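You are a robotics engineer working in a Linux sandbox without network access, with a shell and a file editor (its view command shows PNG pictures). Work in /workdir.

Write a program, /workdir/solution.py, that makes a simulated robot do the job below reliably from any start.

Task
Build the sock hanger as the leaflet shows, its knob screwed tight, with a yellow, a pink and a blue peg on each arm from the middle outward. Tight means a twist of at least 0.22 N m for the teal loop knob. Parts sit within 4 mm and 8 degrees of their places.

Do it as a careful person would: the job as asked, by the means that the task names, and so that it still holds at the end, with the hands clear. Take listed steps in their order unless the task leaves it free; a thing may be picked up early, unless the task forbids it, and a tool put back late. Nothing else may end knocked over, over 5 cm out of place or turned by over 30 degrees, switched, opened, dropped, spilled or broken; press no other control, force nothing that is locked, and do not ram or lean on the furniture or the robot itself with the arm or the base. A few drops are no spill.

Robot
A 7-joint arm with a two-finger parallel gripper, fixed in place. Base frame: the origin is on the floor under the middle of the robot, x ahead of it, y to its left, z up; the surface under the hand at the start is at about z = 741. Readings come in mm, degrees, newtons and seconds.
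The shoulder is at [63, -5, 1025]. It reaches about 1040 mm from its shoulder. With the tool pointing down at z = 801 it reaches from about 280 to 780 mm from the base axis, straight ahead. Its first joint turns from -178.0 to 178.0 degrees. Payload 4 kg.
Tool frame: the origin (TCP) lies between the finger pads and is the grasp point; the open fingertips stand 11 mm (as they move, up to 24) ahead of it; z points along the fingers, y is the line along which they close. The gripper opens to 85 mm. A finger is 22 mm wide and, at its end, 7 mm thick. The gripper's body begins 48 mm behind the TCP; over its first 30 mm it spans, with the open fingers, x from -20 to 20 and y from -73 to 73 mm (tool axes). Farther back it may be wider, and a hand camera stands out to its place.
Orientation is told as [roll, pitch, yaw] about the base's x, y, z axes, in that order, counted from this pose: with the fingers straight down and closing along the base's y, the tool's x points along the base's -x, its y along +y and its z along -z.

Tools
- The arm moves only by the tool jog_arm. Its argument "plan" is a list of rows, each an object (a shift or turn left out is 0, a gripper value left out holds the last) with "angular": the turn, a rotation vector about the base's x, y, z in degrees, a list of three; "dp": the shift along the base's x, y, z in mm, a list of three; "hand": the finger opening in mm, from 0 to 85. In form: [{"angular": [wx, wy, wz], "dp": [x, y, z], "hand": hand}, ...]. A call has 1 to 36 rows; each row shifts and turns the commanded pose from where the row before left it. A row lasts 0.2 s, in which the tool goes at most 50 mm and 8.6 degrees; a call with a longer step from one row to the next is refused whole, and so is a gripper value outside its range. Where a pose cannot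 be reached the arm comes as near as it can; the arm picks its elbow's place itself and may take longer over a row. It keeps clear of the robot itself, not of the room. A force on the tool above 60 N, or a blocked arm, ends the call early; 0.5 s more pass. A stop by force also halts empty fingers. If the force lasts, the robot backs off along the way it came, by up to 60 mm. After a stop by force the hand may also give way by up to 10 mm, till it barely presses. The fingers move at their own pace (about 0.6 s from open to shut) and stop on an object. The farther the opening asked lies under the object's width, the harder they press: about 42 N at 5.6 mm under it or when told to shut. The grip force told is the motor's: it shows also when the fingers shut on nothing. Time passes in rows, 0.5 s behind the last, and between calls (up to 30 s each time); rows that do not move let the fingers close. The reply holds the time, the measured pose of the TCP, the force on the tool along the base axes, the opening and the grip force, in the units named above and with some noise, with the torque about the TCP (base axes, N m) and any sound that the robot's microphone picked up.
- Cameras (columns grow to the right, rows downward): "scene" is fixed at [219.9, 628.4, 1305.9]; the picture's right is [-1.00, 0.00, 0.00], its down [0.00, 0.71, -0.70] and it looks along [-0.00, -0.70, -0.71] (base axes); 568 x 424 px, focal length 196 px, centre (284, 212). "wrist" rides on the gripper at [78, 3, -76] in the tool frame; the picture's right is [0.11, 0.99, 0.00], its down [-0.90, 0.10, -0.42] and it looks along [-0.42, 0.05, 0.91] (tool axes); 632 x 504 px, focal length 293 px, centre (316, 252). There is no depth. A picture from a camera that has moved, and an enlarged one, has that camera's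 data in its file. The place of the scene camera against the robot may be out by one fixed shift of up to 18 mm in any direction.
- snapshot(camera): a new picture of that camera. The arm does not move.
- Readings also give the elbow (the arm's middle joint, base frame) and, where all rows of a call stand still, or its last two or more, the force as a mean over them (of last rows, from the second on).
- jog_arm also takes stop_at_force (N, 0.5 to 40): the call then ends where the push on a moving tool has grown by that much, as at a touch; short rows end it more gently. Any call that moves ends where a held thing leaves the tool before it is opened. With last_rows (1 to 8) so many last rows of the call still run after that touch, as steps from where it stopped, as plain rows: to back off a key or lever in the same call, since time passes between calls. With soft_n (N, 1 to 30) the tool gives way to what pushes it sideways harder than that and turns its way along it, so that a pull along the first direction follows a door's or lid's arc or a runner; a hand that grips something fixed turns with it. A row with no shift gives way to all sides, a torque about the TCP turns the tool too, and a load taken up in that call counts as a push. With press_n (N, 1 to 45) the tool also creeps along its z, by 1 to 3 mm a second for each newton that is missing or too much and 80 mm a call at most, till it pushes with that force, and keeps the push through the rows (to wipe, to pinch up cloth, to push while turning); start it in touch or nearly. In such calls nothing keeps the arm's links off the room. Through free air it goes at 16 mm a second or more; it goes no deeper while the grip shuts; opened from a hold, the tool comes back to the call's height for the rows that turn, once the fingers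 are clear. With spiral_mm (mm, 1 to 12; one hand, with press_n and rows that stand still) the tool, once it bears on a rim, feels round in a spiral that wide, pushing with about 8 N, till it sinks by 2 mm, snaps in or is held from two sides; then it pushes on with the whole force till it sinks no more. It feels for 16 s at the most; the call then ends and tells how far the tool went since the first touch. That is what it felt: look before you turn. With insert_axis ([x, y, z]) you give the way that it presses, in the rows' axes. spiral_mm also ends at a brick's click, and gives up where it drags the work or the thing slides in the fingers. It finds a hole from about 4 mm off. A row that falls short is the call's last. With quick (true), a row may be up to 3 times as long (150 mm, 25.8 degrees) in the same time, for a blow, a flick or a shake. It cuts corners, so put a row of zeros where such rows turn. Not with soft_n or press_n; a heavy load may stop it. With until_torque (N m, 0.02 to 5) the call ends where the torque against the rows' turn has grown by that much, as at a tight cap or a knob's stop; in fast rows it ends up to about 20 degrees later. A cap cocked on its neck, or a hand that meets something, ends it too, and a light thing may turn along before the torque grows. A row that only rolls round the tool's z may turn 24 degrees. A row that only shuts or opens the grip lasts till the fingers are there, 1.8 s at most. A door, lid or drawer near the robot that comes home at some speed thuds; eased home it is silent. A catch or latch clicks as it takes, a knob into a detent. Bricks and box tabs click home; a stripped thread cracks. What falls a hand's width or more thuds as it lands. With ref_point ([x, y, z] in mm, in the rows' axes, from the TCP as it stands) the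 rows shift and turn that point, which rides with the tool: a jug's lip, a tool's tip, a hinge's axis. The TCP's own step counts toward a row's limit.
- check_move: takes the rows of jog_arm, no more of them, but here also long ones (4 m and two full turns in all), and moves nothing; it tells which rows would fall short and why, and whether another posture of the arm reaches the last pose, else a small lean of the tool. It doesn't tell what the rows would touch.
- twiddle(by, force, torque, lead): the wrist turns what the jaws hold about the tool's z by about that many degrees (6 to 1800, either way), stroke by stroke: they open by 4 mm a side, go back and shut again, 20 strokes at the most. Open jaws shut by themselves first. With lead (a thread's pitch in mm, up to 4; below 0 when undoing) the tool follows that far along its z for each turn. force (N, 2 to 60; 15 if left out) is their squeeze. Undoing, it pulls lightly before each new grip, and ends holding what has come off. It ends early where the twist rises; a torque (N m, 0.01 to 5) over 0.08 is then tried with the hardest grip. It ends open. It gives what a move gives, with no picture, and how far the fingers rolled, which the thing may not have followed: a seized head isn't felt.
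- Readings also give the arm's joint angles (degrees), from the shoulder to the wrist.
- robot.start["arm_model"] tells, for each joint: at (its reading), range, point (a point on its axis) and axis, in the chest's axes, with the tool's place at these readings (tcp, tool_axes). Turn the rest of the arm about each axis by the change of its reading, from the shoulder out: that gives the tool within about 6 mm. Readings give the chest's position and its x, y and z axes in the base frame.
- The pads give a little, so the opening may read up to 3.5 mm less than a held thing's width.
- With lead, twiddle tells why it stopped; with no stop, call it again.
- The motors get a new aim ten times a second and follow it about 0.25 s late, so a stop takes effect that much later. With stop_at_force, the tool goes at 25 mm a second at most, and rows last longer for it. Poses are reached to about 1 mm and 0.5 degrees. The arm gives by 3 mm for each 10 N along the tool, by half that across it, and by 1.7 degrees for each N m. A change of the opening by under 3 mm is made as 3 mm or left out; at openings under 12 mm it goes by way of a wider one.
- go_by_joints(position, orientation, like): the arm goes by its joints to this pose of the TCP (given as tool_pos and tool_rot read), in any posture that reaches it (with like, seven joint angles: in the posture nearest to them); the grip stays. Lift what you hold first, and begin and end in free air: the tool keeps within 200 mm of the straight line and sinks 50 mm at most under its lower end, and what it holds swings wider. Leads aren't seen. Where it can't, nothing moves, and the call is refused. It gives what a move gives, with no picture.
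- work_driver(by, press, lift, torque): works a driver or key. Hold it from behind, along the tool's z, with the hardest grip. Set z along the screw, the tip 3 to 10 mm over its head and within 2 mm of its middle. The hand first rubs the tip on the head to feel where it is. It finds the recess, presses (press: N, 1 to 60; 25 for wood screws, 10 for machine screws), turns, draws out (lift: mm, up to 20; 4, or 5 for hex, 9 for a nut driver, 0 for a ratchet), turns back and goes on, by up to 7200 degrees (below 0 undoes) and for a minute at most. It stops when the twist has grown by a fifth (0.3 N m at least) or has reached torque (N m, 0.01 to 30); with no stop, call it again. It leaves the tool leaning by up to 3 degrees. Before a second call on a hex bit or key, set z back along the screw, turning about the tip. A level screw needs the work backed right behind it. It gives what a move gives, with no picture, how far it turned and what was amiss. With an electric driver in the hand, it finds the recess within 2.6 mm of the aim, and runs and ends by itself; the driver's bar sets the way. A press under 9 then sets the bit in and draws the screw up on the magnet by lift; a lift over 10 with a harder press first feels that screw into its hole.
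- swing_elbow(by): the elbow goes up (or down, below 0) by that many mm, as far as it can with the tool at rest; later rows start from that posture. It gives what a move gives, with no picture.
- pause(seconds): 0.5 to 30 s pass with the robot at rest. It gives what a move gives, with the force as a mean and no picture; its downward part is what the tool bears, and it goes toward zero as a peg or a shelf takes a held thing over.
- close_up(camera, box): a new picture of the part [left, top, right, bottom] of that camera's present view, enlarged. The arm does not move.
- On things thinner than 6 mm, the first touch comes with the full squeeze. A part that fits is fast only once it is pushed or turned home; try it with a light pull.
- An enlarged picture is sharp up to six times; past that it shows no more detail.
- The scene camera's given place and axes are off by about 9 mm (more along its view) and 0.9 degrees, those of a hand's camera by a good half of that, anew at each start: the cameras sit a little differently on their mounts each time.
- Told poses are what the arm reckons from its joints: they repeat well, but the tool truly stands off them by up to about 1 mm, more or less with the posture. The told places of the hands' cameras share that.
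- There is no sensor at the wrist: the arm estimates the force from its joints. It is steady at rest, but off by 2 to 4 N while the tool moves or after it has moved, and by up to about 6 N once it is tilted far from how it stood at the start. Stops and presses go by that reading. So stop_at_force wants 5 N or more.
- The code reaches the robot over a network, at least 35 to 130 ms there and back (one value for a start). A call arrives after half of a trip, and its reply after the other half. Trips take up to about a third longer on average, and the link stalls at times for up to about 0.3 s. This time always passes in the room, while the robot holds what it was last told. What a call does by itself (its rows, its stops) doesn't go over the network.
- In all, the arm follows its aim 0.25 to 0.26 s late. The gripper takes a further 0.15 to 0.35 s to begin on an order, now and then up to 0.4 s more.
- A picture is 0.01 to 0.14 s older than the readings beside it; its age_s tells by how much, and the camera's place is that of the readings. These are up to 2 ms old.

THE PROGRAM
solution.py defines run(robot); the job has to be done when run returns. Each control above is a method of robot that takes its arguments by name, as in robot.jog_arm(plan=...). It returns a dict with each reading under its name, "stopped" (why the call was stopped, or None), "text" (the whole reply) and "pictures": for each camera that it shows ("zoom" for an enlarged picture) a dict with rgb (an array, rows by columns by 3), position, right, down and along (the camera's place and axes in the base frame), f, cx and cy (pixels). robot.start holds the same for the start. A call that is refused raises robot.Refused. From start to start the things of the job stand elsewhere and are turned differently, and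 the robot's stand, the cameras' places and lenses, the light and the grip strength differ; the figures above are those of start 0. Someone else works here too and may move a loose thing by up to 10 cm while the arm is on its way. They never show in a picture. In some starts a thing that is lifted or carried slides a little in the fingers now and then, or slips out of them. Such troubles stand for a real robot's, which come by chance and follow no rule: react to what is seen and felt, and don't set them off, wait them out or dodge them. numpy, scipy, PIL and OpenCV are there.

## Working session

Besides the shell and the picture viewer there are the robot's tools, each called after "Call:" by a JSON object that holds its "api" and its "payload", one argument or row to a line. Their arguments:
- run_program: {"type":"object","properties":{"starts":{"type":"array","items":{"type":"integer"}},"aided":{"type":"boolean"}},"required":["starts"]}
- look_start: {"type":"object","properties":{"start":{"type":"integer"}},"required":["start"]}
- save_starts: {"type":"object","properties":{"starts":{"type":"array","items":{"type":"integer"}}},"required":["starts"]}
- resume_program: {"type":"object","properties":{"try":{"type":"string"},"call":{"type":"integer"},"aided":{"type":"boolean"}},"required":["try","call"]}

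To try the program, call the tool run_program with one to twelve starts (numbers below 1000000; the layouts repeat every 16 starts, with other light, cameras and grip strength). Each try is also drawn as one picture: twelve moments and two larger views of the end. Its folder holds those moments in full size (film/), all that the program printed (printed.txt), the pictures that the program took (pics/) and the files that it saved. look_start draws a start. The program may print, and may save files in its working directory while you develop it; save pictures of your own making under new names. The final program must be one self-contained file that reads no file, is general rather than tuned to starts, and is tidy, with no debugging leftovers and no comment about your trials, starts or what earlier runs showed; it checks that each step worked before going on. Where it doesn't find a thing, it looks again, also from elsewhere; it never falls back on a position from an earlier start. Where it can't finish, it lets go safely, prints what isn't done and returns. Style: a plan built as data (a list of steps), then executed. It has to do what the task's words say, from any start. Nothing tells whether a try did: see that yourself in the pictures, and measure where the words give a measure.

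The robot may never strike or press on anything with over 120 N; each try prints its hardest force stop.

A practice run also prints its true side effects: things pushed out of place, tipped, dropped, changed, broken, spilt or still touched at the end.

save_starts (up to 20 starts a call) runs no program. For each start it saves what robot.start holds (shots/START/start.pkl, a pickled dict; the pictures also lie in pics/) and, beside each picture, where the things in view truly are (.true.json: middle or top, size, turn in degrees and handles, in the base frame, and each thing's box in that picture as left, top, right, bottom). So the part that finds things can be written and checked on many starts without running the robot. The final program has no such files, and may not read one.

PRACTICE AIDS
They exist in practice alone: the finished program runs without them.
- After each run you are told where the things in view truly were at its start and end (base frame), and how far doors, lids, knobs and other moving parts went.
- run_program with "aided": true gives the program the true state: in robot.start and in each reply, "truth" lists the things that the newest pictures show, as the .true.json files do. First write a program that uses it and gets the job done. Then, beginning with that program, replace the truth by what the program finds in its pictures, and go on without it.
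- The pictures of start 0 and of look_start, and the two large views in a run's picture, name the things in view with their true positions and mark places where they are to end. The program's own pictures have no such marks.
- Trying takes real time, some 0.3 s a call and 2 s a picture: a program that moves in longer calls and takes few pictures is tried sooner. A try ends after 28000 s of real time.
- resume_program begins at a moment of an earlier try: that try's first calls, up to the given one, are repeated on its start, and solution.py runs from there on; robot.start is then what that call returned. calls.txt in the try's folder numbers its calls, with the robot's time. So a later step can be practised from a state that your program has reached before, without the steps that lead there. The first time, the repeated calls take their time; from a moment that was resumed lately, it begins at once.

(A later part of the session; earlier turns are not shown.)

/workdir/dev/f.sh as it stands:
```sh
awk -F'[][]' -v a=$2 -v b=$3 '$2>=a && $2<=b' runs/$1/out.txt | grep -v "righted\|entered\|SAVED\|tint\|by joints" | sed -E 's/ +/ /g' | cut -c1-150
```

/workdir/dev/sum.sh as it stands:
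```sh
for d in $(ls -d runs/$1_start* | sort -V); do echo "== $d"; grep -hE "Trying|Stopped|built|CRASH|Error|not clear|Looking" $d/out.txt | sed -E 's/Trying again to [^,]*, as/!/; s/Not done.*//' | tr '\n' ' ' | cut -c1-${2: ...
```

Call:
{"api": "run_program", "payload": {
  "starts": [121,122,123,124,125,126,127,128,129,130,131,135]
}}

```text
start 121: the program ran to its end; ended at 1446 s after 791 calls; force stops 0; side effects: none; picture: runs/040_start121/film.png
truly, at the start (base frame, mm): sock hanger stand middle [545.0, 180.0, 829.0], turned 30.0 degrees; teal hanger arm middle [582.0, 606.0, 745.0], turned -10.0 degrees; teal hanger arm middle [541.0, 536.0, 762.0], turned -6.0 degrees; teal hanger arm middle [526.0, 482.0, 762.0], turned -17.0 degrees; teal hanger arm middle [522.0, 403.0, 757.0], turned 1.0 degrees; white hub cover middle [680.0, 510.0, 753.0], turned 0.0 degrees; teal loop knob middle [661.0, 411.0, 763.0], turned 48.0 degrees; yellow hanging peg middle [729.0, -46.0, 780.0], turned 97.0 degrees; yellow hanging peg middle [585.0, -139.0, 780.0], turned -65.0 degrees; yellow hanging peg middle [636.0, -23.0, 780.0], turned -83.0 degrees; yellow hanging peg middle [701.0, 47.0, 780.0], turned 105.0 degrees; pink hanging peg middle [557.0, -46.0, 780.0], turned 97.0 degrees; pink hanging peg middle [742.0, -92.0, 780.0], turned 106.0 degrees; pink hanging peg middle [571.0, -92.0, 780.0], turned -71.0 degrees; pink hanging peg middle [623.0, 24.0, 780.0], turned 106.0 degrees; blue hanging peg middle [664.0, -116.0, 780.0], turned 106.0 degrees
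truly, at the end (base frame, mm): sock hanger stand middle [545.0, 180.0, 829.0], turned 30.0 degrees; teal hanger arm middle [634.0, 157.0, 886.0], turned -15.0 degrees; teal hanger arm middle [457.0, 204.0, 886.0], turned 165.0 degrees; teal hanger arm middle [521.0, 93.0, 886.0], turned -105.0 degrees; teal hanger arm middle [568.0, 269.0, 886.0], turned 75.0 degrees; white hub cover middle [545.0, 180.0, 907.0], turned 56.0 degrees; teal loop knob middle [545.0, 180.0, 934.0], turned 88.0 degrees; yellow hanging peg middle [525.0, 111.0, 885.0], turned 75.0 degrees; yellow hanging peg middle [564.0, 251.0, 885.0], turned -104.0 degrees; yellow hanging peg middle [475.0, 200.0, 885.0], turned -15.0 degrees; yellow hanging peg middle [616.0, 162.0, 885.0], turned -15.0 degrees; pink hanging peg middle [515.0, 74.0, 885.0], turned 76.0 degrees; pink hanging peg middle [653.0, 152.0, 885.0], turned -15.0 degrees; pink hanging peg middle [438.0, 209.0, 885.0], turned -15.0 degrees; pink hanging peg middle [573.0, 289.0, 885.0], turned 76.0 degrees; blue hanging peg middle [401.0, 219.0, 885.0], turned 164.0 degrees

start 122: the program ran to its end; ended at 1786 s after 945 calls; force stops 0; side effects: none; picture: runs/040_start122/film.png
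truly, at the start (base frame, mm): sock hanger stand middle [611.0, 243.0, 834.0], turned -148.0 degrees; teal hanger arm middle [507.0, 657.0, 751.0], turned 144.0 degrees; teal hanger arm middle [538.0, 550.0, 770.0], turned -4.0 degrees; teal hanger arm middle [542.0, 493.0, 770.0], turned 0.0 degrees; teal hanger arm middle [530.0, 446.0, 770.0], turned -4.0 degrees; white hub cover middle [680.0, 559.0, 761.0], turned -54.0 degrees; teal loop knob middle [666.0, 441.0, 765.0], turned -148.0 degrees; yellow hanging peg middle [655.0, -97.0, 787.0], turned 80.0 degrees; yellow hanging peg middle [497.0, -144.0, 787.0], turned 90.0 degrees; yellow hanging peg middle [575.0, -50.0, 787.0], turned -80.0 degrees; yellow hanging peg middle [654.0, -4.0, 787.0], turned 90.0 degrees; pink hanging peg middle [496.0, -51.0, 787.0], turned 90.0 degrees; pink hanging peg middle [655.0, -143.0, 787.0], turned -100.0 degrees; pink hanging peg middle [497.0, -97.0, 787.0], turned -94.0 degrees; pink hanging peg middle [575.0, -4.0, 787.0], turned -93.0 degrees; blue hanging peg middle [576.0, -143.0, 787.0], turned 86.0 degrees
truly, at the end (base frame, mm): sock hanger stand middle [611.0, 243.0, 834.0], turned -147.0 degrees; teal hanger arm middle [697.0, 225.0, 888.0], turned -12.0 degrees; teal hanger arm middle [630.0, 329.0, 888.0], turned 78.0 degrees; teal hanger arm middle [594.0, 158.0, 888.0], turned -102.0 degrees; teal hanger arm middle [526.0, 262.0, 888.0], turned 167.0 degrees; white hub cover middle [612.0, 244.0, 909.0], turned 6.0 degrees; teal loop knob middle [611.0, 243.0, 935.0], turned -15.0 degrees; yellow hanging peg middle [626.0, 311.0, 888.0], turned -101.0 degrees; yellow hanging peg middle [544.0, 259.0, 888.0], turned 168.0 degrees; yellow hanging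 peg middle [598.0, 175.0, 888.0], turned -102.0 degrees; yellow hanging peg middle [680.0, 229.0, 888.0], turned 168.0 degrees; pink hanging peg middle [590.0, 139.0, 888.0], turned 78.0 degrees; pink hanging peg middle [717.0, 221.0, 888.0], turned -13.0 degrees; pink hanging peg middle [507.0, 267.0, 888.0], turned -11.0 degrees; pink hanging peg middle [634.0, 348.0, 888.0], turned 79.0 degrees; blue hanging peg middle [582.0, 103.0, 888.0], turned 79.0 degrees
solution.py:2235: UserWarning: Gimbal lock detected. Setting third angle to zero since it is not possible to uniquely determine all angles.
  note("set down", move.goal.frame)  #D

start 123: the program ran to its end; ended at 1272 s after 636 calls; force stops 0; side effects: socks peg pink3 is still touched; picture: runs/040_start123/film.png
truly, at the start (base frame, mm): sock hanger stand middle [462.0, 345.0, 841.0], turned 47.0 degrees; teal hanger arm middle [483.0, 744.0, 752.0], turned 105.0 degrees; teal hanger arm middle [520.0, 644.0, 772.0], turned 19.0 degrees; teal hanger arm middle [521.0, 589.0, 772.0], turned 19.0 degrees; teal hanger arm middle [546.0, 529.0, 772.0], turned 22.0 degrees; white hub cover middle [660.0, 694.0, 762.0], turned 61.0 degrees; teal loop knob middle [675.0, 558.0, 767.0], turned -164.0 degrees; yellow hanging peg middle [607.0, -38.0, 791.0], turned 80.0 degrees; yellow hanging peg middle [430.0, -32.0, 791.0], turned -102.0 degrees; yellow hanging peg middle [542.0, 36.0, 791.0], turned 72.0 degrees; yellow hanging peg middle [638.0, 57.0, 791.0], turned 72.0 degrees; pink hanging peg middle [461.0, 63.0, 791.0], turned -117.0 degrees; pink hanging peg middle [591.0, -85.0, 791.0], turned 62.0 degrees; pink hanging peg middle [445.0, 16.0, 791.0], turned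 81.0 degrees; pink hanging peg middle [557.0, 84.0, 791.0], turned 72.0 degrees; blue hanging peg middle [510.0, -59.0, 791.0], turned -115.0 degrees
truly, at the end (base frame, mm): sock hanger stand middle [462.0, 345.0, 841.0], turned 46.0 degrees; teal hanger arm middle [464.0, 251.0, 899.0], turned -88.0 degrees; teal hanger arm middle [368.0, 344.0, 899.0], turned -180.0 degrees; teal hanger arm middle [556.0, 347.0, 899.0], turned 1.0 degrees; teal hanger arm middle [462.0, 439.0, 899.0], turned 90.0 degrees; white hub cover middle [462.0, 345.0, 922.0], turned -60.0 degrees; teal loop knob middle [462.0, 345.0, 950.0], turned -121.0 degrees; yellow hanging peg middle [462.0, 421.0, 899.0], turned -89.0 degrees; yellow hanging peg middle [463.0, 271.0, 899.0], turned -88.0 degrees; yellow hanging peg middle [387.0, 345.0, 899.0], turned 0.0 degrees; yellow hanging peg middle [538.0, 347.0, 899.0], turned -179.0 degrees; pink hanging peg middle [462.0, 461.0, 899.0], turned 90.0 degrees; pink hanging peg middle [578.0, 348.0, 899.0], turned -179.0 degrees; pink hanging peg middle [347.0, 345.0, 898.0], turned 0.0 degrees; pink hanging peg middle [498.0, 214.0, 813.0], turned 15.0 degrees; blue hanging peg middle [510.0, -59.0, 791.0], turned -115.0 degrees
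solution.py:2235: UserWarning: Gimbal lock detected. Setting third angle to zero since it is not possible to uniquely determine all angles.
  note("set down", move.goal.frame)  #D

start 124: the program ran to its end; ended at 1423 s after 722 calls; force stops 0; side effects: none; picture: runs/040_start124/film.png
truly, at the start (base frame, mm): sock hanger stand middle [699.0, 152.0, 841.0], turned -106.0 degrees; teal hanger arm middle [567.0, 481.0, 773.0], turned 26.0 degrees; teal hanger arm middle [623.0, 435.0, 775.0], turned 3.0 degrees; teal hanger arm middle [627.0, 382.0, 775.0], turned 3.0 degrees; teal hanger arm middle [630.0, 329.0, 775.0], turned 3.0 degrees; white hub cover middle [765.0, 464.0, 766.0], turned -56.0 degrees; teal loop knob middle [673.0, 259.0, 761.0], turned 46.0 degrees; yellow hanging peg middle [681.0, -173.0, 793.0], turned -105.0 degrees; yellow hanging peg middle [515.0, -201.0, 793.0], turned 83.0 degrees; yellow hanging peg middle [606.0, -117.0, 793.0], turned 83.0 degrees; yellow hanging peg middle [692.0, -79.0, 793.0], turned 83.0 degrees; pink hanging peg middle [527.0, -107.0, 793.0], turned 85.0 degrees; pink hanging peg middle [675.0, -220.0, 793.0], turned 83.0 degrees; pink hanging peg middle [521.0, -154.0, 793.0], turned 83.0 degrees; pink hanging peg middle [612.0, -70.0, 793.0], turned -96.0 degrees; blue hanging peg middle [595.0, -211.0, 793.0], turned 83.0 degrees
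truly, at the end (base frame, mm): sock hanger stand middle [699.0, 152.0, 841.0], turned -106.0 degrees; teal hanger arm middle [657.0, 230.0, 896.0], turned 118.0 degrees; teal hanger arm middle [778.0, 195.0, 896.0], turned 29.0 degrees; teal hanger arm middle [621.0, 108.0, 896.0], turned -151.0 degrees; teal hanger arm middle [742.0, 73.0, 896.0], turned -61.0 degrees; white hub cover middle [699.0, 152.0, 918.0], turned -140.0 degrees; teal loop knob middle [699.0, 152.0, 944.0], turned 47.0 degrees; yellow hanging peg middle [665.0, 214.0, 895.0], turned -61.0 degrees; yellow hanging peg middle [762.0, 186.0, 895.0], turned 29.0 degrees; yellow hanging peg middle [733.0, 89.0, 895.0], turned 118.0 degrees; yellow hanging peg middle [636.0, 117.0, 895.0], turned 29.0 degrees; pink hanging peg middle [796.0, 204.0, 895.0], turned -151.0 degrees; pink hanging peg middle [647.0, 247.0, 895.0], turned 118.0 degrees; pink hanging peg middle [751.0, 55.0, 896.0], turned 119.0 degrees; pink hanging peg middle [603.0, 99.0, 896.0], turned -151.0 degrees; blue hanging peg middle [769.0, 23.0, 896.0], turned 119.0 degrees
solution.py:2063: UserWarning: Gimbal lock detected. Setting third angle to zero since it is not possible to uniquely determine all angles.
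  note("take", part.kind, part.frame, "grip", grip.frame, grip.width, grip.cost, self.planner.play(part, grip))  #D

start 125: the program ran to its end; ended at 1477 s after 785 calls; force stops 0; side effects: none; picture: runs/040_start125/film.png
truly, at the start (base frame, mm): sock hanger stand middle [618.0, 322.0, 844.0], turned -145.0 degrees; teal hanger arm middle [500.0, 687.0, 779.0], turned 7.0 degrees; teal hanger arm middle [512.0, 647.0, 779.0], turned 9.0 degrees; teal hanger arm middle [512.0, 583.0, 779.0], turned 7.0 degrees; teal hanger arm middle [525.0, 525.0, 779.0], turned 20.0 degrees; white hub cover middle [645.0, 673.0, 770.0], turned 26.0 degrees; teal loop knob middle [668.0, 579.0, 780.0], turned 6.0 degrees; yellow hanging peg middle [731.0, 56.0, 797.0], turned 99.0 degrees; yellow hanging peg middle [580.0, -16.0, 797.0], turned 99.0 degrees; yellow hanging peg middle [644.0, 90.0, 797.0], turned 99.0 degrees; yellow hanging peg middle [715.0, 149.0, 797.0], turned -74.0 degrees; pink hanging peg middle [565.0, 77.0, 797.0], turned 108.0 degrees; pink hanging peg middle [738.0, 10.0, 797.0], turned 95.0 degrees; pink hanging peg middle [573.0, 30.0, 797.0], turned 99.0 degrees; pink hanging peg middle [636.0, 136.0, 797.0], turned -73.0 degrees; blue hanging peg middle [659.0, -3.0, 797.0], turned -77.0 degrees
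truly, at the end (base frame, mm): sock hanger stand middle [539.0, 361.0, 844.0], turned -145.0 degrees; teal hanger arm middle [525.0, 274.0, 900.0], turned -100.0 degrees; teal hanger arm middle [627.0, 346.0, 900.0], turned -10.0 degrees; teal hanger arm middle [452.0, 376.0, 900.0], turned 170.0 degrees; teal hanger arm middle [556.0, 448.0, 900.0], turned 80.0 degrees; white hub cover middle [539.0, 362.0, 921.0], turned 87.0 degrees; teal loop knob middle [539.0, 361.0, 947.0], turned 88.0 degrees; yellow hanging peg middle [609.0, 348.0, 899.0], turned 170.0 degrees; yellow hanging peg middle [470.0, 373.0, 899.0], turned 170.0 degrees; yellow hanging peg middle [528.0, 292.0, 899.0], turned -100.0 degrees; yellow hanging peg middle [552.0, 430.0, 899.0], turned -101.0 degrees; pink hanging peg middle [522.0, 255.0, 899.0], turned 80.0 degrees; pink hanging peg middle [559.0, 467.0, 899.0], turned 79.0 degrees; pink hanging peg middle [433.0, 380.0, 899.0], turned 169.0 degrees; pink hanging peg middle [646.0, 342.0, 899.0], turned -11.0 degrees; blue hanging peg middle [514.0, 217.0, 899.0], turned -100.0 degrees

start 126: the program ran to its end; ended at 1390 s after 748 calls; force stops 0; side effects: none; picture: runs/040_start126/film.png
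truly, at the start (base frame, mm): sock hanger stand middle [489.0, 359.0, 835.0], turned 83.0 degrees; teal hanger arm middle [459.0, 733.0, 751.0], turned 160.0 degrees; teal hanger arm middle [474.0, 652.0, 770.0], turned -6.0 degrees; teal hanger arm middle [456.0, 603.0, 770.0], turned -4.0 degrees; teal hanger arm middle [465.0, 548.0, 770.0], turned -18.0 degrees; white hub cover middle [610.0, 663.0, 761.0], turned 39.0 degrees; teal loop knob middle [591.0, 574.0, 771.0], turned -115.0 degrees; yellow hanging peg middle [613.0, -11.0, 788.0], turned 98.0 degrees; yellow hanging peg middle [461.0, -79.0, 788.0], turned -77.0 degrees; yellow hanging peg middle [528.0, 25.0, 788.0], turned 98.0 degrees; yellow hanging peg middle [601.0, 82.0, 788.0], turned 98.0 degrees; pink hanging peg middle [448.0, 14.0, 788.0], turned 98.0 degrees; pink hanging peg middle [620.0, -58.0, 788.0], turned 98.0 degrees; pink hanging peg middle [454.0, -33.0, 788.0], turned 106.0 degrees; pink hanging peg middle [521.0, 71.0, 788.0], turned 107.0 degrees; blue hanging peg middle [540.0, -69.0, 788.0], turned -91.0 degrees
truly, at the end (base frame, mm): sock hanger stand middle [489.0, 359.0, 835.0], turned 83.0 degrees; teal hanger arm middle [558.0, 414.0, 890.0], turned 38.0 degrees; teal hanger arm middle [543.0, 288.0, 890.0], turned -52.0 degrees; teal hanger arm middle [419.0, 304.0, 890.0], turned -142.0 degrees; teal hanger arm middle [434.0, 430.0, 890.0], turned 128.0 degrees; white hub cover middle [489.0, 358.0, 912.0], turned 68.0 degrees; teal loop knob middle [489.0, 359.0, 938.0], turned 176.0 degrees; yellow hanging peg middle [433.0, 316.0, 889.0], turned -141.0 degrees; yellow hanging peg middle [544.0, 404.0, 890.0], turned -141.0 degrees; yellow hanging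 peg middle [445.0, 416.0, 890.0], turned 127.0 degrees; yellow hanging peg middle [532.0, 303.0, 890.0], turned 128.0 degrees; pink hanging peg middle [404.0, 293.0, 890.0], turned -142.0 degrees; pink hanging peg middle [574.0, 427.0, 889.0], turned 39.0 degrees; pink hanging peg middle [422.0, 446.0, 890.0], turned 128.0 degrees; pink hanging peg middle [554.0, 272.0, 889.0], turned 128.0 degrees; blue hanging peg middle [374.0, 269.0, 890.0], turned 39.0 degrees

start 127: the program ran to its end; ended at 1273 s after 727 calls; force stops 0; side effects: none; picture: runs/040_start127/film.png
truly, at the start (base frame, mm): sock hanger stand middle [637.0, 309.0, 838.0], turned 83.0 degrees; teal hanger arm middle [558.0, 668.0, 770.0], turned -21.0 degrees; teal hanger arm middle [540.0, 618.0, 770.0], turned -12.0 degrees; teal hanger arm middle [549.0, 557.0, 770.0], turned -11.0 degrees; teal hanger arm middle [532.0, 512.0, 770.0], turned -4.0 degrees; white hub cover middle [694.0, 627.0, 761.0], turned -167.0 degrees; teal loop knob middle [680.0, 517.0, 771.0], turned 83.0 degrees; yellow hanging peg middle [719.0, -63.0, 789.0], turned 80.0 degrees; yellow hanging peg middle [546.0, -83.0, 789.0], turned 80.0 degrees; yellow hanging peg middle [645.0, 0.0, 789.0], turned -109.0 degrees; yellow hanging peg middle [736.0, 34.0, 789.0], turned 80.0 degrees; pink hanging peg middle [563.0, 14.0, 789.0], turned 80.0 degrees; pink hanging peg middle [711.0, -111.0, 789.0], turned 75.0 degrees; pink hanging peg middle [555.0, -35.0, 789.0], turned 80.0 degrees; pink hanging peg middle [654.0, 48.0, 789.0], turned -104.0 degrees; blue hanging peg middle [629.0, -97.0, 789.0], turned -109.0 degrees
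truly, at the end (base frame, mm): sock hanger stand middle [637.0, 309.0, 838.0], turned 83.0 degrees; teal hanger arm middle [564.0, 252.0, 896.0], turned -142.0 degrees; teal hanger arm middle [580.0, 382.0, 896.0], turned 128.0 degrees; teal hanger arm middle [710.0, 367.0, 896.0], turned 39.0 degrees; teal hanger arm middle [694.0, 236.0, 896.0], turned -52.0 degrees; white hub cover middle [637.0, 309.0, 918.0], turned -137.0 degrees; teal loop knob middle [637.0, 309.0, 945.0], turned -100.0 degrees; yellow hanging peg middle [579.0, 264.0, 895.0], turned 38.0 degrees; yellow hanging peg middle [695.0, 356.0, 895.0], turned 39.0 degrees; yellow hanging peg middle [591.0, 367.0, 895.0], turned -52.0 degrees; yellow hanging peg middle [682.0, 251.0, 895.0], turned 129.0 degrees; pink hanging peg middle [707.0, 219.0, 895.0], turned 128.0 degrees; pink hanging peg middle [548.0, 240.0, 895.0], turned 38.0 degrees; pink hanging peg middle [725.0, 380.0, 895.0], turned -141.0 degrees; pink hanging peg middle [567.0, 397.0, 895.0], turned -52.0 degrees; blue hanging peg middle [731.0, 189.0, 895.0], turned -52.0 degrees

start 128: the program ran to its end; ended at 1447 s after 794 calls; force stops 0; side effects: none; picture: runs/040_start128/film.png
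truly, at the start (base frame, mm): sock hanger stand middle [478.0, 186.0, 838.0], turned -121.0 degrees; teal hanger arm middle [537.0, 578.0, 772.0], turned 1.0 degrees; teal hanger arm middle [517.0, 518.0, 772.0], turned -13.0 degrees; teal hanger arm middle [515.0, 463.0, 772.0], turned 0.0 degrees; teal hanger arm middle [493.0, 413.0, 772.0], turned -13.0 degrees; white hub cover middle [664.0, 506.0, 763.0], turned 47.0 degrees; teal loop knob middle [636.0, 412.0, 773.0], turned 55.0 degrees; yellow hanging peg middle [563.0, -141.0, 790.0], turned 71.0 degrees; yellow hanging peg middle [392.0, -139.0, 790.0], turned -116.0 degrees; yellow hanging peg middle [499.0, -71.0, 790.0], turned 73.0 degrees; yellow hanging peg middle [591.0, -49.0, 790.0], turned 73.0 degrees; pink hanging peg middle [420.0, -47.0, 790.0], turned -102.0 degrees; pink hanging peg middle [549.0, -187.0, 790.0], turned 73.0 degrees; pink hanging peg middle [406.0, -93.0, 790.0], turned 66.0 degrees; pink hanging peg middle [513.0, -25.0, 790.0], turned 73.0 degrees; blue hanging peg middle [471.0, -163.0, 790.0], turned 74.0 degrees
truly, at the end (base frame, mm): sock hanger stand middle [478.0, 186.0, 838.0], turned -122.0 degrees; teal hanger arm middle [456.0, 274.0, 895.0], turned 104.0 degrees; teal hanger arm middle [389.0, 164.0, 895.0], turned -167.0 degrees; teal hanger arm middle [500.0, 97.0, 895.0], turned -76.0 degrees; teal hanger arm middle [567.0, 206.0, 895.0], turned 13.0 degrees; white hub cover middle [478.0, 186.0, 917.0], turned 100.0 degrees; teal loop knob middle [478.0, 185.0, 943.0], turned 80.0 degrees; yellow hanging peg middle [460.0, 255.0, 894.0], turned 104.0 degrees; yellow hanging peg middle [495.0, 115.0, 894.0], turned -77.0 degrees; yellow hanging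 peg middle [407.0, 169.0, 895.0], turned 15.0 degrees; yellow hanging peg middle [549.0, 201.0, 894.0], turned -167.0 degrees; pink hanging peg middle [451.0, 293.0, 894.0], turned -76.0 degrees; pink hanging peg middle [587.0, 210.0, 894.0], turned -167.0 degrees; pink hanging peg middle [370.0, 160.0, 894.0], turned 14.0 degrees; pink hanging peg middle [505.0, 78.0, 895.0], turned 106.0 degrees; blue hanging peg middle [513.0, 41.0, 894.0], turned 104.0 degrees

start 129: the program ran to its end; ended at 1432 s after 789 calls; force stops 0; side effects: none; picture: runs/040_start129/film.png
truly, at the start (base frame, mm): sock hanger stand middle [524.0, 89.0, 847.0], turned 6.0 degrees; teal hanger arm middle [533.0, 582.0, 778.0], turned -14.0 degrees; teal hanger arm middle [524.0, 522.0, 778.0], turned 2.0 degrees; teal hanger arm middle [526.0, 458.0, 778.0], turned -3.0 degrees; teal hanger arm middle [515.0, 407.0, 776.0], turned -5.0 degrees; white hub cover middle [681.0, 526.0, 769.0], turned 37.0 degrees; teal loop knob middle [647.0, 432.0, 773.0], turned 109.0 degrees; yellow hanging peg middle [662.0, -212.0, 797.0], turned 79.0 degrees; yellow hanging peg middle [486.0, -228.0, 797.0], turned 79.0 degrees; yellow hanging peg middle [589.0, -147.0, 797.0], turned -93.0 degrees; yellow hanging peg middle [682.0, -115.0, 797.0], turned 79.0 degrees; pink hanging peg middle [506.0, -130.0, 797.0], turned 79.0 degrees; pink hanging peg middle [653.0, -261.0, 797.0], turned 79.0 degrees; pink hanging peg middle [496.0, -179.0, 797.0], turned 79.0 degrees; pink hanging peg middle [599.0, -98.0, 797.0], turned -99.0 degrees; blue hanging peg middle [569.0, -245.0, 797.0], turned 79.0 degrees
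truly, at the end (base frame, mm): sock hanger stand middle [524.0, 88.0, 847.0], turned 5.0 degrees; teal hanger arm middle [585.0, 160.0, 906.0], turned 49.0 degrees; teal hanger arm middle [595.0, 27.0, 906.0], turned -40.0 degrees; teal hanger arm middle [462.0, 17.0, 906.0], turned -131.0 degrees; teal hanger arm middle [452.0, 149.0, 906.0], turned 140.0 degrees; white hub cover middle [524.0, 88.0, 928.0], turned -84.0 degrees; teal loop knob middle [524.0, 88.0, 956.0], turned -178.0 degrees; yellow hanging peg middle [468.0, 137.0, 905.0], turned 140.0 degrees; yellow hanging peg middle [581.0, 38.0, 905.0], turned 140.0 degrees; yellow hanging peg middle [475.0, 32.0, 905.0], turned -131.0 degrees; yellow hanging peg middle [574.0, 145.0, 905.0], turned -131.0 degrees; pink hanging peg middle [449.0, 2.0, 905.0], turned 50.0 degrees; pink hanging peg middle [600.0, 175.0, 905.0], turned -131.0 degrees; pink hanging peg middle [611.0, 13.0, 905.0], turned 140.0 degrees; pink hanging peg middle [437.0, 162.0, 905.0], turned -40.0 degrees; blue hanging peg middle [641.0, -13.0, 905.0], turned 140.0 degrees

start 130: the program ran to its end; ended at 1570 s after 887 calls; force stops 0; side effects: none; picture: runs/040_start130/film.png
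truly, at the start (base frame, mm): sock hanger stand middle [590.0, 281.0, 836.0], turned -66.0 degrees; teal hanger arm middle [556.0, 718.0, 772.0], turned -4.0 degrees; teal hanger arm middle [550.0, 660.0, 772.0], turned 7.0 degrees; teal hanger arm middle [560.0, 616.0, 772.0], turned 1.0 degrees; teal hanger arm middle [498.0, 557.0, 770.0], turned -23.0 degrees; white hub cover middle [696.0, 676.0, 763.0], turned 34.0 degrees; teal loop knob middle [702.0, 459.0, 764.0], turned -1.0 degrees; yellow hanging peg middle [601.0, -69.0, 790.0], turned 93.0 degrees; yellow hanging peg middle [445.0, -123.0, 790.0], turned 92.0 degrees; yellow hanging peg middle [520.0, -25.0, 790.0], turned -79.0 degrees; yellow hanging peg middle [597.0, 25.0, 790.0], turned 98.0 degrees; pink hanging peg middle [440.0, -29.0, 790.0], turned 93.0 degrees; pink hanging peg middle [603.0, -115.0, 790.0], turned 93.0 degrees; pink hanging peg middle [442.0, -76.0, 790.0], turned -85.0 degrees; pink hanging peg middle [517.0, 21.0, 790.0], turned 93.0 degrees; blue hanging peg middle [524.0, -119.0, 790.0], turned 95.0 degrees
truly, at the end (base frame, mm): sock hanger stand middle [590.0, 281.0, 836.0], turned -67.0 degrees; teal hanger arm middle [556.0, 199.0, 892.0], turned -113.0 degrees; teal hanger arm middle [672.0, 247.0, 891.0], turned -22.0 degrees; teal hanger arm middle [625.0, 362.0, 892.0], turned 67.0 degrees; teal hanger arm middle [509.0, 315.0, 892.0], turned 157.0 degrees; white hub cover middle [591.0, 281.0, 912.0], turned 89.0 degrees; teal loop knob middle [590.0, 281.0, 938.0], turned 148.0 degrees; yellow hanging peg middle [656.0, 253.0, 891.0], turned -23.0 degrees; yellow hanging peg middle [526.0, 308.0, 891.0], turned 157.0 degrees; yellow hanging peg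 middle [564.0, 216.0, 891.0], turned 66.0 degrees; yellow hanging peg middle [618.0, 346.0, 891.0], turned -112.0 degrees; pink hanging peg middle [549.0, 182.0, 891.0], turned -113.0 degrees; pink hanging peg middle [633.0, 380.0, 891.0], turned 67.0 degrees; pink hanging peg middle [492.0, 323.0, 891.0], turned -23.0 degrees; pink hanging peg middle [691.0, 240.0, 891.0], turned -23.0 degrees; blue hanging peg middle [535.0, 147.0, 891.0], turned 67.0 degrees

start 131: the program ran to its end; ended at 1319 s after 706 calls; force stops 0; side effects: none; picture: runs/040_start131/film.png
truly, at the start (base frame, mm): sock hanger stand middle [571.0, 194.0, 843.0], turned -110.0 degrees; teal hanger arm middle [452.0, 603.0, 777.0], turned 21.0 degrees; teal hanger arm middle [464.0, 552.0, 777.0], turned 33.0 degrees; teal hanger arm middle [488.0, 508.0, 777.0], turned 25.0 degrees; teal hanger arm middle [492.0, 456.0, 777.0], turned 15.0 degrees; white hub cover middle [597.0, 617.0, 768.0], turned -112.0 degrees; teal loop knob middle [611.0, 480.0, 772.0], turned 12.0 degrees; yellow hanging peg middle [591.0, -106.0, 795.0], turned 69.0 degrees; yellow hanging peg middle [423.0, -117.0, 795.0], turned 78.0 degrees; yellow hanging peg middle [523.0, -42.0, 795.0], turned 78.0 degrees; yellow hanging peg middle [612.0, -13.0, 795.0], turned 78.0 degrees; pink hanging peg middle [444.0, -24.0, 795.0], turned 87.0 degrees; pink hanging peg middle [581.0, -152.0, 795.0], turned -93.0 degrees; pink hanging peg middle [433.0, -71.0, 795.0], turned -111.0 degrees; pink hanging peg middle [533.0, 5.0, 795.0], turned 78.0 degrees; blue hanging peg middle [502.0, -134.0, 795.0], turned 78.0 degrees
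truly, at the end (base frame, mm): sock hanger stand middle [572.0, 194.0, 843.0], turned -116.0 degrees; teal hanger arm middle [541.0, 279.0, 899.0], turned 110.0 degrees; teal hanger arm middle [656.0, 224.0, 899.0], turned 19.0 degrees; teal hanger arm middle [487.0, 164.0, 899.0], turned -160.0 degrees; teal hanger arm middle [602.0, 110.0, 899.0], turned -70.0 degrees; white hub cover middle [571.0, 194.0, 920.0], turned 103.0 degrees; teal loop knob middle [572.0, 194.0, 946.0], turned -55.0 degrees; yellow hanging peg middle [640.0, 218.0, 898.0], turned -161.0 degrees; yellow hanging peg middle [504.0, 170.0, 898.0], turned 20.0 degrees; yellow hanging peg middle [548.0, 261.0, 898.0], turned 110.0 degrees; yellow hanging peg middle [596.0, 127.0, 898.0], turned 110.0 degrees; pink hanging peg middle [608.0, 91.0, 898.0], turned 110.0 degrees; pink hanging peg middle [469.0, 157.0, 898.0], turned -160.0 degrees; pink hanging peg middle [676.0, 230.0, 898.0], turned 20.0 degrees; pink hanging peg middle [535.0, 297.0, 898.0], turned 110.0 degrees; blue hanging peg middle [621.0, 55.0, 898.0], turned 110.0 degrees

start 135: the program ran to its end; ended at 1337 s after 746 calls; force stops 0; side effects: none; picture: runs/040_start135/film.png
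truly, at the start (base frame, mm): sock hanger stand middle [439.0, 232.0, 836.0], turned 162.0 degrees; teal hanger arm middle [399.0, 541.0, 769.0], turned 8.0 degrees; teal hanger arm middle [406.0, 488.0, 769.0], turned 8.0 degrees; teal hanger arm middle [408.0, 435.0, 769.0], turned 1.0 degrees; teal hanger arm middle [416.0, 387.0, 769.0], turned 4.0 degrees; white hub cover middle [548.0, 528.0, 760.0], turned -85.0 degrees; teal loop knob middle [573.0, 390.0, 765.0], turned -83.0 degrees; yellow hanging peg middle [592.0, -75.0, 787.0], turned 97.0 degrees; yellow hanging peg middle [437.0, -144.0, 787.0], turned 97.0 degrees; yellow hanging peg middle [505.0, -38.0, 787.0], turned 97.0 degrees; yellow hanging peg middle [580.0, 20.0, 787.0], turned 89.0 degrees; pink hanging peg middle [424.0, -48.0, 787.0], turned 97.0 degrees; pink hanging peg middle [599.0, -123.0, 787.0], turned -84.0 degrees; pink hanging peg middle [430.0, -96.0, 787.0], turned 97.0 degrees; pink hanging peg middle [499.0, 10.0, 787.0], turned 106.0 degrees; blue hanging peg middle [518.0, -133.0, 787.0], turned 97.0 degrees
truly, at the end (base frame, mm): sock hanger stand middle [439.0, 232.0, 836.0], turned 159.0 degrees; teal hanger arm middle [356.0, 196.0, 892.0], turned -156.0 degrees; teal hanger arm middle [475.0, 149.0, 892.0], turned -67.0 degrees; teal hanger arm middle [523.0, 268.0, 892.0], turned 23.0 degrees; teal hanger arm middle [404.0, 316.0, 892.0], turned 113.0 degrees; white hub cover middle [439.0, 233.0, 914.0], turned -23.0 degrees; teal loop knob middle [439.0, 232.0, 940.0], turned 33.0 degrees; yellow hanging peg middle [374.0, 203.0, 891.0], turned -157.0 degrees; yellow hanging peg middle [505.0, 261.0, 891.0], turned 23.0 degrees; yellow hanging peg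 middle [411.0, 300.0, 891.0], turned 113.0 degrees; yellow hanging peg middle [467.0, 166.0, 891.0], turned 113.0 degrees; pink hanging peg middle [338.0, 187.0, 891.0], turned -157.0 degrees; pink hanging peg middle [396.0, 335.0, 891.0], turned -67.0 degrees; pink hanging peg middle [541.0, 276.0, 891.0], turned 23.0 degrees; pink hanging peg middle [482.0, 130.0, 891.0], turned -67.0 degrees; blue hanging peg middle [577.0, 291.0, 891.0], turned 22.0 degrees
```

```bash
cd /workdir; sh dev/sum.sh 040 900; sh dev/f.sh 040_start123 575 700 | tail -50; tail -12 runs/040_start123/out.txt | cut -c1-420
```

```text
== runs/040_start121
[690] ! the blue peg slipped out of the fingers. [789] The hanger is built. 

== runs/040_start122
[157] ! the arm slipped out of the fingers. [290] ! the cover does not lie as expected. [383] ! the stand has been moved. [942] The hanger is built. 

== runs/040_start123
[527] ! the pink peg slipped out of the fingers. [627] ! the arm does not get where it is sent (it falls short). [628] ! the arm does not get where it is sent (it falls short). [629] ! the arm does not get where it is sent (it falls short). [630] ! the arm does not get where it is sent (it falls short). [631] ! the arm does not get where it is sent (it falls short). [632] ! the arm does not get where it is sent (it falls short). [633] ! the arm does not get where it is sent (it falls short). [634] ! the arm does not get where it is sent (it falls short). [635] Stopped, as the arm does not get where it is sent (it falls short).  [636] The hand is not clear, as the arm does not get where it is sent (it falls short). 

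== runs/040_start124
[720] The hanger is built. 

== runs/040_start125
[783] The hanger is built. 

== runs/040_start126
[745] The hanger is built. 

== runs/040_start127
[724] The hanger is built. 

== runs/040_start128
[791] The hanger is built. 

== runs/040_start129
[261] ! the fingers have no hold on the knob. [787] The hanger is built. 

== runs/040_start130
[884] The hanger is built. 

== runs/040_start131
[703] The hanger is built. 

== runs/040_start135
[744] The hanger is built. 

[575] pressed 5 5.29 8.36
[576] down 1 [ 0.3 -0.6 0.4 -0.5 -0. -0.2] [-1.42 -1.75 5.67]
[579] its arm [ 0.1 -0.4 -0.1 0.2 -0.1 -0. ] 0.95
[579] sighting pink peg on arm 2 [ 0.6 0.9 2. -1.1 -0.1 0.6] 0.98
[579] take pink peg [ 444.1 16.2 809.5 -0.2 0.1 -108.3] grip [ 0. 0. 26.5 180. 0. 90. ] 12.03 0.00 10
[583] hanger [-1.1 3.3 -0. -0. 0. -0.1] 1.00
[585] seen [-0.2 0.3 0. -0. -0. 10.2] 0.97
[590] shut 12.20 [-0.3 -0.1 -0.3 -0.3 -0.2 0.1] [-0.51 1.89 0.25]
[598] hanger [ 0.1 1. -0. 0. -0. -0.1] 0.92
[600] held [ 0. 1. -0.2 0.2 -0.2 0.3] 0.91 12.20 
[600] host [-0.3 -0.3 -0.5 0. -0.1 0. ] 1.00
[602] held [-0. -0.1 -0.1 -0. -0. 0.2] 0.93 12.20 
[602] host [-0.1 -0.2 -0.4 0. -0.1 0. ] 1.00
[610] pressed 2 5.23 9.33
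[611] down 1 [-0.2 -0.5 0.5 -0. 0. -0.1] [0.77 0.84 4.76]
[614] its arm [ 0.1 -0.2 -0.2 0.1 -0.1 -0.4] 0.97
[614] sighting pink peg on arm 3 [ 0.1 0.2 1.5 -0.3 -0.2 -0.3] 0.99
[614] take pink peg [485.3 245. 747. -87.7 82.1 49.5] grip [-20.7 -6.5 -35.9 -54.7 30. -35.3] 34.08 24.50 10
[618] hanger [-1.5 0.8 0. 0. -0. -0.1] 0.85
[620] seen [-0.6 0.2 -1.1 0.5 -1.3 7.6] 0.96
[625] shut 12.50 [ 0.3 0.1 -0.1 -0.2 -0.5 -0.1] [-2.12 2.09 0.02]
[626] set down [558. 623.8 756.4 -11.5 90. 0. ]
[627] Trying again to hang a pink peg in each middle slot, as the arm does not get where it is sent (it falls short).
[627] set down [546.1 682.6 756.6 -11.5 90. 0. ]
[628] Trying again to hang a pink peg in each middle slot, as the arm does not get where it is sent (it falls short).
[628] set down [546.1 682.6 756.6 -11.5 90. 0. ]
[629] Trying again to hang a pink peg in each middle slot, as the arm does not get where it is sent (it falls short).
[629] set down [546.1 682.6 756.6 -11.5 90. 0. ]
[630] Trying again to hang a pink peg in each middle slot, as the arm does not get where it is sent (it falls short).
[630] set down [546.1 682.6 756.6 -11.5 90. 0. ]
[631] Trying again to hang a pink peg in each middle slot, as the arm does not get where it is sent (it falls short).
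[631] set down [546.1 682.6 756.6 -11.5 90. 0. ]
[632] Trying again to hang a pink peg in each middle slot, as the arm does not get where it is sent (it falls short).
[632] set down [546.1 682.6 756.6 -11.5 90. 0. ]
[633] Trying again to hang a pink peg in each middle slot, as the arm does not get where it is sent (it falls short).
[633] set down [546.1 682.6 756.6 -11.5 90. 0. ]
[634] Trying again to hang a pink peg in each middle slot, as the arm does not get where it is sent (it falls short).
[634] set down [546.1 682.6 756.6 -11.5 90. 0. ]
[635] Stopped, as the arm does not get where it is sent (it falls short). Not done: hang a pink peg in each middle slot; hang a blue peg in each outer
[635] set down [546.1 682.6 756.6 -11.5 90. 0. ]
[636] The hand is not clear, as the arm does not get where it is sent (it falls short).
[630] set down [546.1 682.6 756.6 -11.5  90.    0. ]
[631] Trying again to hang a pink peg in each middle slot, as the arm does not get where it is sent (it falls short).
[631] set down [546.1 682.6 756.6 -11.5  90.    0. ]
[632] Trying again to hang a pink peg in each middle slot, as the arm does not get where it is sent (it falls short).
[632] set down [546.1 682.6 756.6 -11.5  90.    0. ]
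[633] Trying again to hang a pink peg in each middle slot, as the arm does not get where it is sent (it falls short).
[633] set down [546.1 682.6 756.6 -11.5  90.    0. ]
[634] Trying again to hang a pink peg in each middle slot, as the arm does not get where it is sent (it falls short).
[634] set down [546.1 682.6 756.6 -11.5  90.    0. ]
[635] Stopped, as the arm does not get where it is sent (it falls short). Not done: hang a pink peg in each middle slot; hang a blue peg in each outer slot; leave the hanger where it stood; set the arms square; check the whole hanger.
[635] set down [546.1 682.6 756.6 -11.5  90.    0. ]
[636] The hand is not clear, as the arm does not get where it is sent (it falls short).
```

```bash
cd /workdir && cat src/50_pilot.py; sed -n 1,172p src/40_arm.py
```

```text
# ---------------------------------------------------------------- getting about

CRUISE, HEADROOM = 255.0, 80.0


class Pilot:
    """Takes the hand, and what it holds, through the scene without touching anything."""

    def __init__(self, arm, scene):
        self.arm, self.scene, self.reach = arm, scene, arm.reach

    def moving(self, frame):
        return [hand_at(frame, self.arm.opening)] + self.arm.load(frame)

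    def room(self, frame):
        return min(self.scene.clearance(thing) for thing in (*self.moving(frame), self.reach.forearm(frame)))

    def path(self, *corners, spin=None):
        legs = (self.reach.line(start, end, spin) for start, end in zip(corners, corners[1:]))
        return [corners[0]] + [self.reach.drawn_in(frame) for frame in itertools.chain(*legs)]

    def risk(self, frames):
        """Zero for a way that is easy on the joints and keeps well clear, infinite for one that may touch."""
        ends = [(frame[:3, 3], self.room(frame)) for frame in (frames[0], frames[-1])]
        squeeze = 0
        for frame in itertools.chain(*(self.reach.line(a, b, step=14) for a, b in zip(frames, frames[1:]))):
            room = self.room(frame)
            needed, wished = (min(most, *(there - 2 + slope * np.linalg.norm(frame[:3, 3] - end)
                                          for end, there in ends))
                              for most, slope in ((4, 0.01), (22, 0.2)))
            if room < needed:
                return np.inf
            squeeze = max(squeeze, wished - room)
        return squeeze / 8 + 2 * any(self.reach.strain(frame) == np.inf for frame in frames[3:])

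    def safest(self, paths):
        path = cheapest([(rank / 14, frames) for rank, frames in enumerate(paths)], self.risk)
        if not path:
            self.reach.missed.append(paths[0][0])
            raise Trouble("there is no clear way for the hand")
        return path

    def climb(self, start):
        """The way from a frame up to where all that moves is higher than the hanger."""
        rise = self.scene.table + CRUISE - min(thing.bottom for thing in self.moving(start))
        if rise < 5:
            return [start]
        heading = bearing(-start[:3, 2])
        steps = [np.zeros(3), -50 * start[:3, 2]]
        steps += [carry(turn(z=heading + side), (length, 0, 5)) for length in (45, 90, 145, 18)
                  for side in sorted(range(-135, 181, 45), key=abs)]
        tops = (self.reach.eased(shift(x, y, max(rise, z)) @ start) for x, y, z in steps)
        return self.safest([self.path(start, shift(*step) @ start, top) for step, top in zip(steps, tops)])

    def near(self, goal):
        distance, degrees = gap(self.arm.frame, goal)
        return distance < 15 and degrees < 4

    def go(self, frames, strict=True):
        if len(frames) > 1:
            stopped = self.arm.follow(frames[1:])
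            if stopped or (strict and not self.near(frames[-1])):
                self.reach.missed.append(frames[-1])
                if self.arm.wound_up:
                    self.arm.unwind()
                raise Trouble(f"the arm does not get where it is sent ({stopped or 'it falls short'})")

    def rise(self):
        self.go(self.climb(self.arm.frame))

    def hover(self, goal):
        """Goes to a safe height over the goal; by the joints, high up, if the straight way winds the arm up."""
        self.rise()
        start, end = self.arm.frame, self.climb(goal)[-1]
        spin, paths = self.arm.spin_to(end), []
        for extra in (0, 40, 80, 130, 180):
            up, over = (self.reach.drawn_in(shift(z=extra) @ frame) for frame in (start, end))
            paths.append(self.path(start, up)[:-1] + self.path(up, over, spin=spin) + self.path(over, end)[1:])
        self.go(self.safest(paths), strict=False)
        if self.arm.wound_up or not self.near(end):
            self.go(self.path(self.arm.frame, shift(z=HEADROOM) @ self.arm.frame), strict=False)
            self.arm.by_joints(self.reach.drawn_in(shift(z=HEADROOM) @ end))
            self.go(self.path(self.arm.frame, end))

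    def travel(self, goal):
        descent = self.climb(goal)[::-1]
        distance, degrees = gap(self.arm.frame, descent[0])
        if distance > 5 or degrees > 2:
            self.hover(goal)
        self.go(descent)

    def viewpoints(self, middle, distance, spins):
        """Tool frames whose camera has the point in the clear part of its picture."""
        sights = [unit(np.array([-0.17, aside, 1])) for aside in ((0, -0.5, 0.5) if self.arm.held else (0,))]
        for lean, side, spin, sight in itertools.product(range(-30, 61, 15), range(-40, 41, 20), spins, sights):
            frame = turn(z=bearing(self.reach.outward(middle))) @ turn(side, -lean) @ turn(z=spin) @ DOWN
            yield shift(*middle - carry(frame, distance * sight + self.arm.mount[:3, 3])) @ frame, carry(frame, sight)

    def look_at(self, points, distance, earlier=(), spins=range(60, 301, 30), but=()):
        """Takes a picture of the points, from another side than the earlier views."""
        middle, options = points.mean(0), []
        for frame, sight in self.viewpoints(middle, distance, spins):
            cost = 2 * self.reach.strain(frame) + (angle(sight, -UP) / 35) ** 2
            if cost < np.inf:
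                cost += gap(self.arm.frame, frame)[0] / 500 + abs(self.arm.spin_to(frame)) / 250
                cost += sum(4 * np.exp(-(angle(sight, middle - view.eye) / 24) ** 2) for view in earlier)
                options.append((cost, frame))

        def hidden(frame):
            if self.room(frame) < 20:
                return np.inf
            return 6 * np.mean(~self.arm.vantage(frame).shows(points, self.scene.things(*but)))

        frame = cheapest(options, hidden)
        if frame is None:
            raise Trouble("the camera cannot get a view")
        self.travel(frame)
        return self.arm.look(points)


def cheapest(options, *surcharges):
    """The option, of (cost, option) pairs, that costs about least with its slow-to-reckon surcharges."""
    to_beat, choice = np.inf, None
    for cost, option in sorted(options, key=lambda pair: pair[0]):
        for surcharge in surcharges:
            if cost < to_beat:
                cost += surcharge(option)
        if cost < to_beat:
            to_beat, choice = cost - 0.12, option
    return choice
# ---------------------------------------------------------------- the arm

EMPTY = 4.0
GIVE = 0.3
EASINGS = np.array([shift(20 * out) @ turn(8 * side, 8 * lean)
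                    for out, side, lean in sorted(itertools.product(range(-4, 5), repeat=3), key=np.linalg.norm)])


def tool_frame(reading):
    return pose(Rotation.from_euler("xyz", reading["tool_rot"], degrees=True).as_matrix(), reading["tool_pos"]) @ DOWN


def lean_and_spin(frame):
    """Splits a tool orientation into a spin about the vertical and a lean away from it."""
    lean = swing(-UP, frame[:3, 2])
    return turn_between(np.eye(4), lean), bearing((inverse(lean) @ frame @ DOWN)[:3, 0])


class Reach:
    """An elbow-up model of the arm, for judging poses before the robot is asked."""

    def __init__(self, start):
        model = start["arm_model"]
        base, shoulder, _, elbow, _, wrist, _ = np.array(model["point"])
        self.shoulder = np.array([base[0], base[1], shoulder[2]]) + start["chest position"]
        self.upper = np.linalg.norm(elbow - shoulder)
        self.fore = np.linalg.norm(wrist - elbow)
        self.hand = np.linalg.norm(model["tcp"] - wrist)
        self.missed = []

    def wrist(self, frames):
        return frames[..., :3, 3] - self.hand * frames[..., :3, 2] - self.shoulder

    def outward(self, point):
        return unit((point - self.shoulder) * (1, 1, 0))

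    def joints(self, frames):
        """The seven joint angles for a frame or for each of a stack of frames."""
        wrist, upper, fore = self.wrist(frames), self.upper, self.fore
        x, y, z = np.split(wrist, 3, axis=-1)
        bend = np.arccos(np.clip((x * x + y * y + z * z - upper ** 2 - fore ** 2) / (2 * upper * fore), -1, 1))
        pitch = np.arctan2(np.hypot(x, y), z) + np.arctan2(upper * np.sin(bend), fore + upper * np.cos(bend))
        out = unit(wrist * (1, 1, 0))
        forearm = np.stack([out * np.cos(pitch) - UP * np.sin(pitch), np.cross(UP, out),
                            out * np.sin(pitch) + UP * np.cos(pitch)], -2)
        rest = (forearm @ frames[..., :3, :3])[..., None, :, :]
        return np.degrees(np.concatenate([
            np.arctan2(y, x), pitch - bend, 0 * bend, bend, -np.arctan2(rest[..., 1, 2], rest[..., 0, 2]),
            np.arccos(np.clip(rest[..., 2, 2], -1, 1)), np.arctan2(rest[..., 2, 1], rest[..., 2, 0])], -1))

    def strain(self, frames):
        """Zero for an easy pose, infinite beyond the joints' ends; it grows toward them and toward missed goals."""
        bend, twist, flex, roll = np.moveaxis(self.joints(frames), -1, 0)[3:]
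        shares = np.array([(36 - bend) / 20, (bend - 122) / 18, (abs(twist) - 70) / 50,
                           (35 - flex) / 20, (flex - 102) / 11, (abs(roll) - 140) / 32])
        apart = (np.linalg.norm((self.wrist(frames) - self.wrist(goal))[..., :2], axis=-1) for goal in self.missed)
        return (np.where(shares > 1, np.inf, np.maximum(shares, 0) ** 2).sum(0)
                + sum(3 * np.exp(-far / 80) for far in apart))

    def forearm(self, frame):
        heading, pitch, _, bend = self.joints(frame)[:4]
        wrist = self.shoulder + self.wrist(frame)
        return Thing("forearm", FOREARM, shift(*wrist) @ turn(z=heading) @ turn(y=pitch + bend))

    def eased(self, frame):
        """The frame, shifted and leant as little as brings it within the joints' range."""
        base = shift(*frame[:3, 3]) @ turn(z=bearing(self.wrist(frame)))
        frames = base @ EASINGS @ inverse(base) @ frame
        return frames[np.argmax(self.strain(frames) < np.inf)]

    def drawn_in(self, frame):
        """The frame, moved level toward the shoulder as far as the arm's length demands."""
        wrist = self.wrist(frame)
        excess = np.hypot(*wrist[:2]) - np.sqrt((0.99 * (self.upper + self.fore)) ** 2 - wrist[2] ** 2)
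        return shift(*(-max(excess, 0) * unit(wrist * (1, 1, 0)))) @ frame

    def winding(self, frame, joints):
        """The tool's spin, counted with the full turn that these joint angles stand for."""
        rough = bearing(self.wrist(frame)) + 0.7 * joints[4] + joints[6] - 180
        return rough + wrap(lean_and_spin(frame)[1] - rough)

    def line(self, start, goal, spin=None, step=40.0):
        """Frames, one a row, from start to goal; spin is the turn about the vertical on the way."""
        (lean, first), (last_lean, last) = lean_and_spin(start), lean_and_spin(goal)
        spin = wrap(last - first) if spin is None else spin
        rows = int(max(gap(start, goal)[0] / step, (abs(spin) + np.linalg.norm(last_lean - lean)) / 8)) + 1
        return [shift(*(start[:3, 3] + share * (goal - start)[:3, 3])) @ turn(*(lean + share * (last_lean - lean)))
                @ turn(z=first + share * spin) @ DOWN for share in np.arange(1, rows + 1) / rows]


class Arm:
    """The robot's controls in terms of frames, and its wrist camera."""

    def __init__(self, robot):
        self.robot = robot
        self.reading = robot.start
        self.held = None
        self.strength = 0.0
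        self.reach = Reach(robot.start)
        self.lens = View(robot.snapshot(camera="wrist")["pictures"]["wrist"])
        self.mount = inverse(self.frame) @ self.lens.told
        self.fix = np.eye(4)
        self.balance = np.ones(3)

    @property
    def frame(self):
        return tool_frame(self.reading)

    @property
    def opening(self):
        return self.reading["opening"]

    @property
    def force(self):
        return np.array(self.reading.get("mean force", self.reading["ft_force"]))

    @property
    def twist(self):
        return self.reading["wrist_torque"][2]

    @property
    def wound_up(self):
        """Whether the elbow has drifted far to one side."""
        return abs(self.reading["joint angles"][2]) > 40

    def load(self, frame):
        """What the fingers hold, as a list, with the tool at that frame."""
        return [self.held.at(frame @ self.held.frame)] if self.held else []

    def do(self, control, **arguments):
        try:
            self.reading = getattr(self.robot, control)(**arguments)
        except self.robot.Refused as refusal:
            raise Trouble(f"{control} was refused: {refusal}") from None
        if self.held and self.opening < EMPTY:
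            lost, self.held = self.held, None
            raise Trouble(f"the {lost.kind} slipped out of the fingers")
        return self.reading

    def rows(self, frames):
        rows, here = [], self.frame
        for frame in frames:
            distance, degrees = gap(here, frame)
            parts = int(max(distance / 49, degrees / 8.5)) + 1
            rows += parts * [{"dp": ((frame - here)[:3, 3] / parts).tolist(),
                              "angular": (turn_between(here, frame) / parts).tolist()}]
            here = frame
        return rows

    def follow(self, frames, **options):
        """Goes through the frames and settles; gives the reason if the robot stopped short."""
        rows = self.rows(frames) + [{}, {}]
        for first in range(0, len(rows), 36):
            if self.do("jog_arm", plan=rows[first:first + 36], **options)["stopped"]:
                break
        return self.reading["stopped"]

    def slide(self, goal, step=40.0, **options):
        return self.follow(self.reach.line(self.frame, goal, step=step), **options)

    def creep(self, goal, force=7.0):
        """Moves slowly to the goal; tells whether it got there without meeting anything."""
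        way, free = unit((goal - self.frame)[:3, 3]), self.force
        for _ in range(4):
            if not self.slide(goal, 5, stop_at_force=force):
                return True
            note("  creep stop", gap(self.frame, goal), free, self.force, self.reading["ft_force"])  #D
            if (free - self.force) @ way > 0.7 * force:
                break
        return False

    def stir(self, radius):
```

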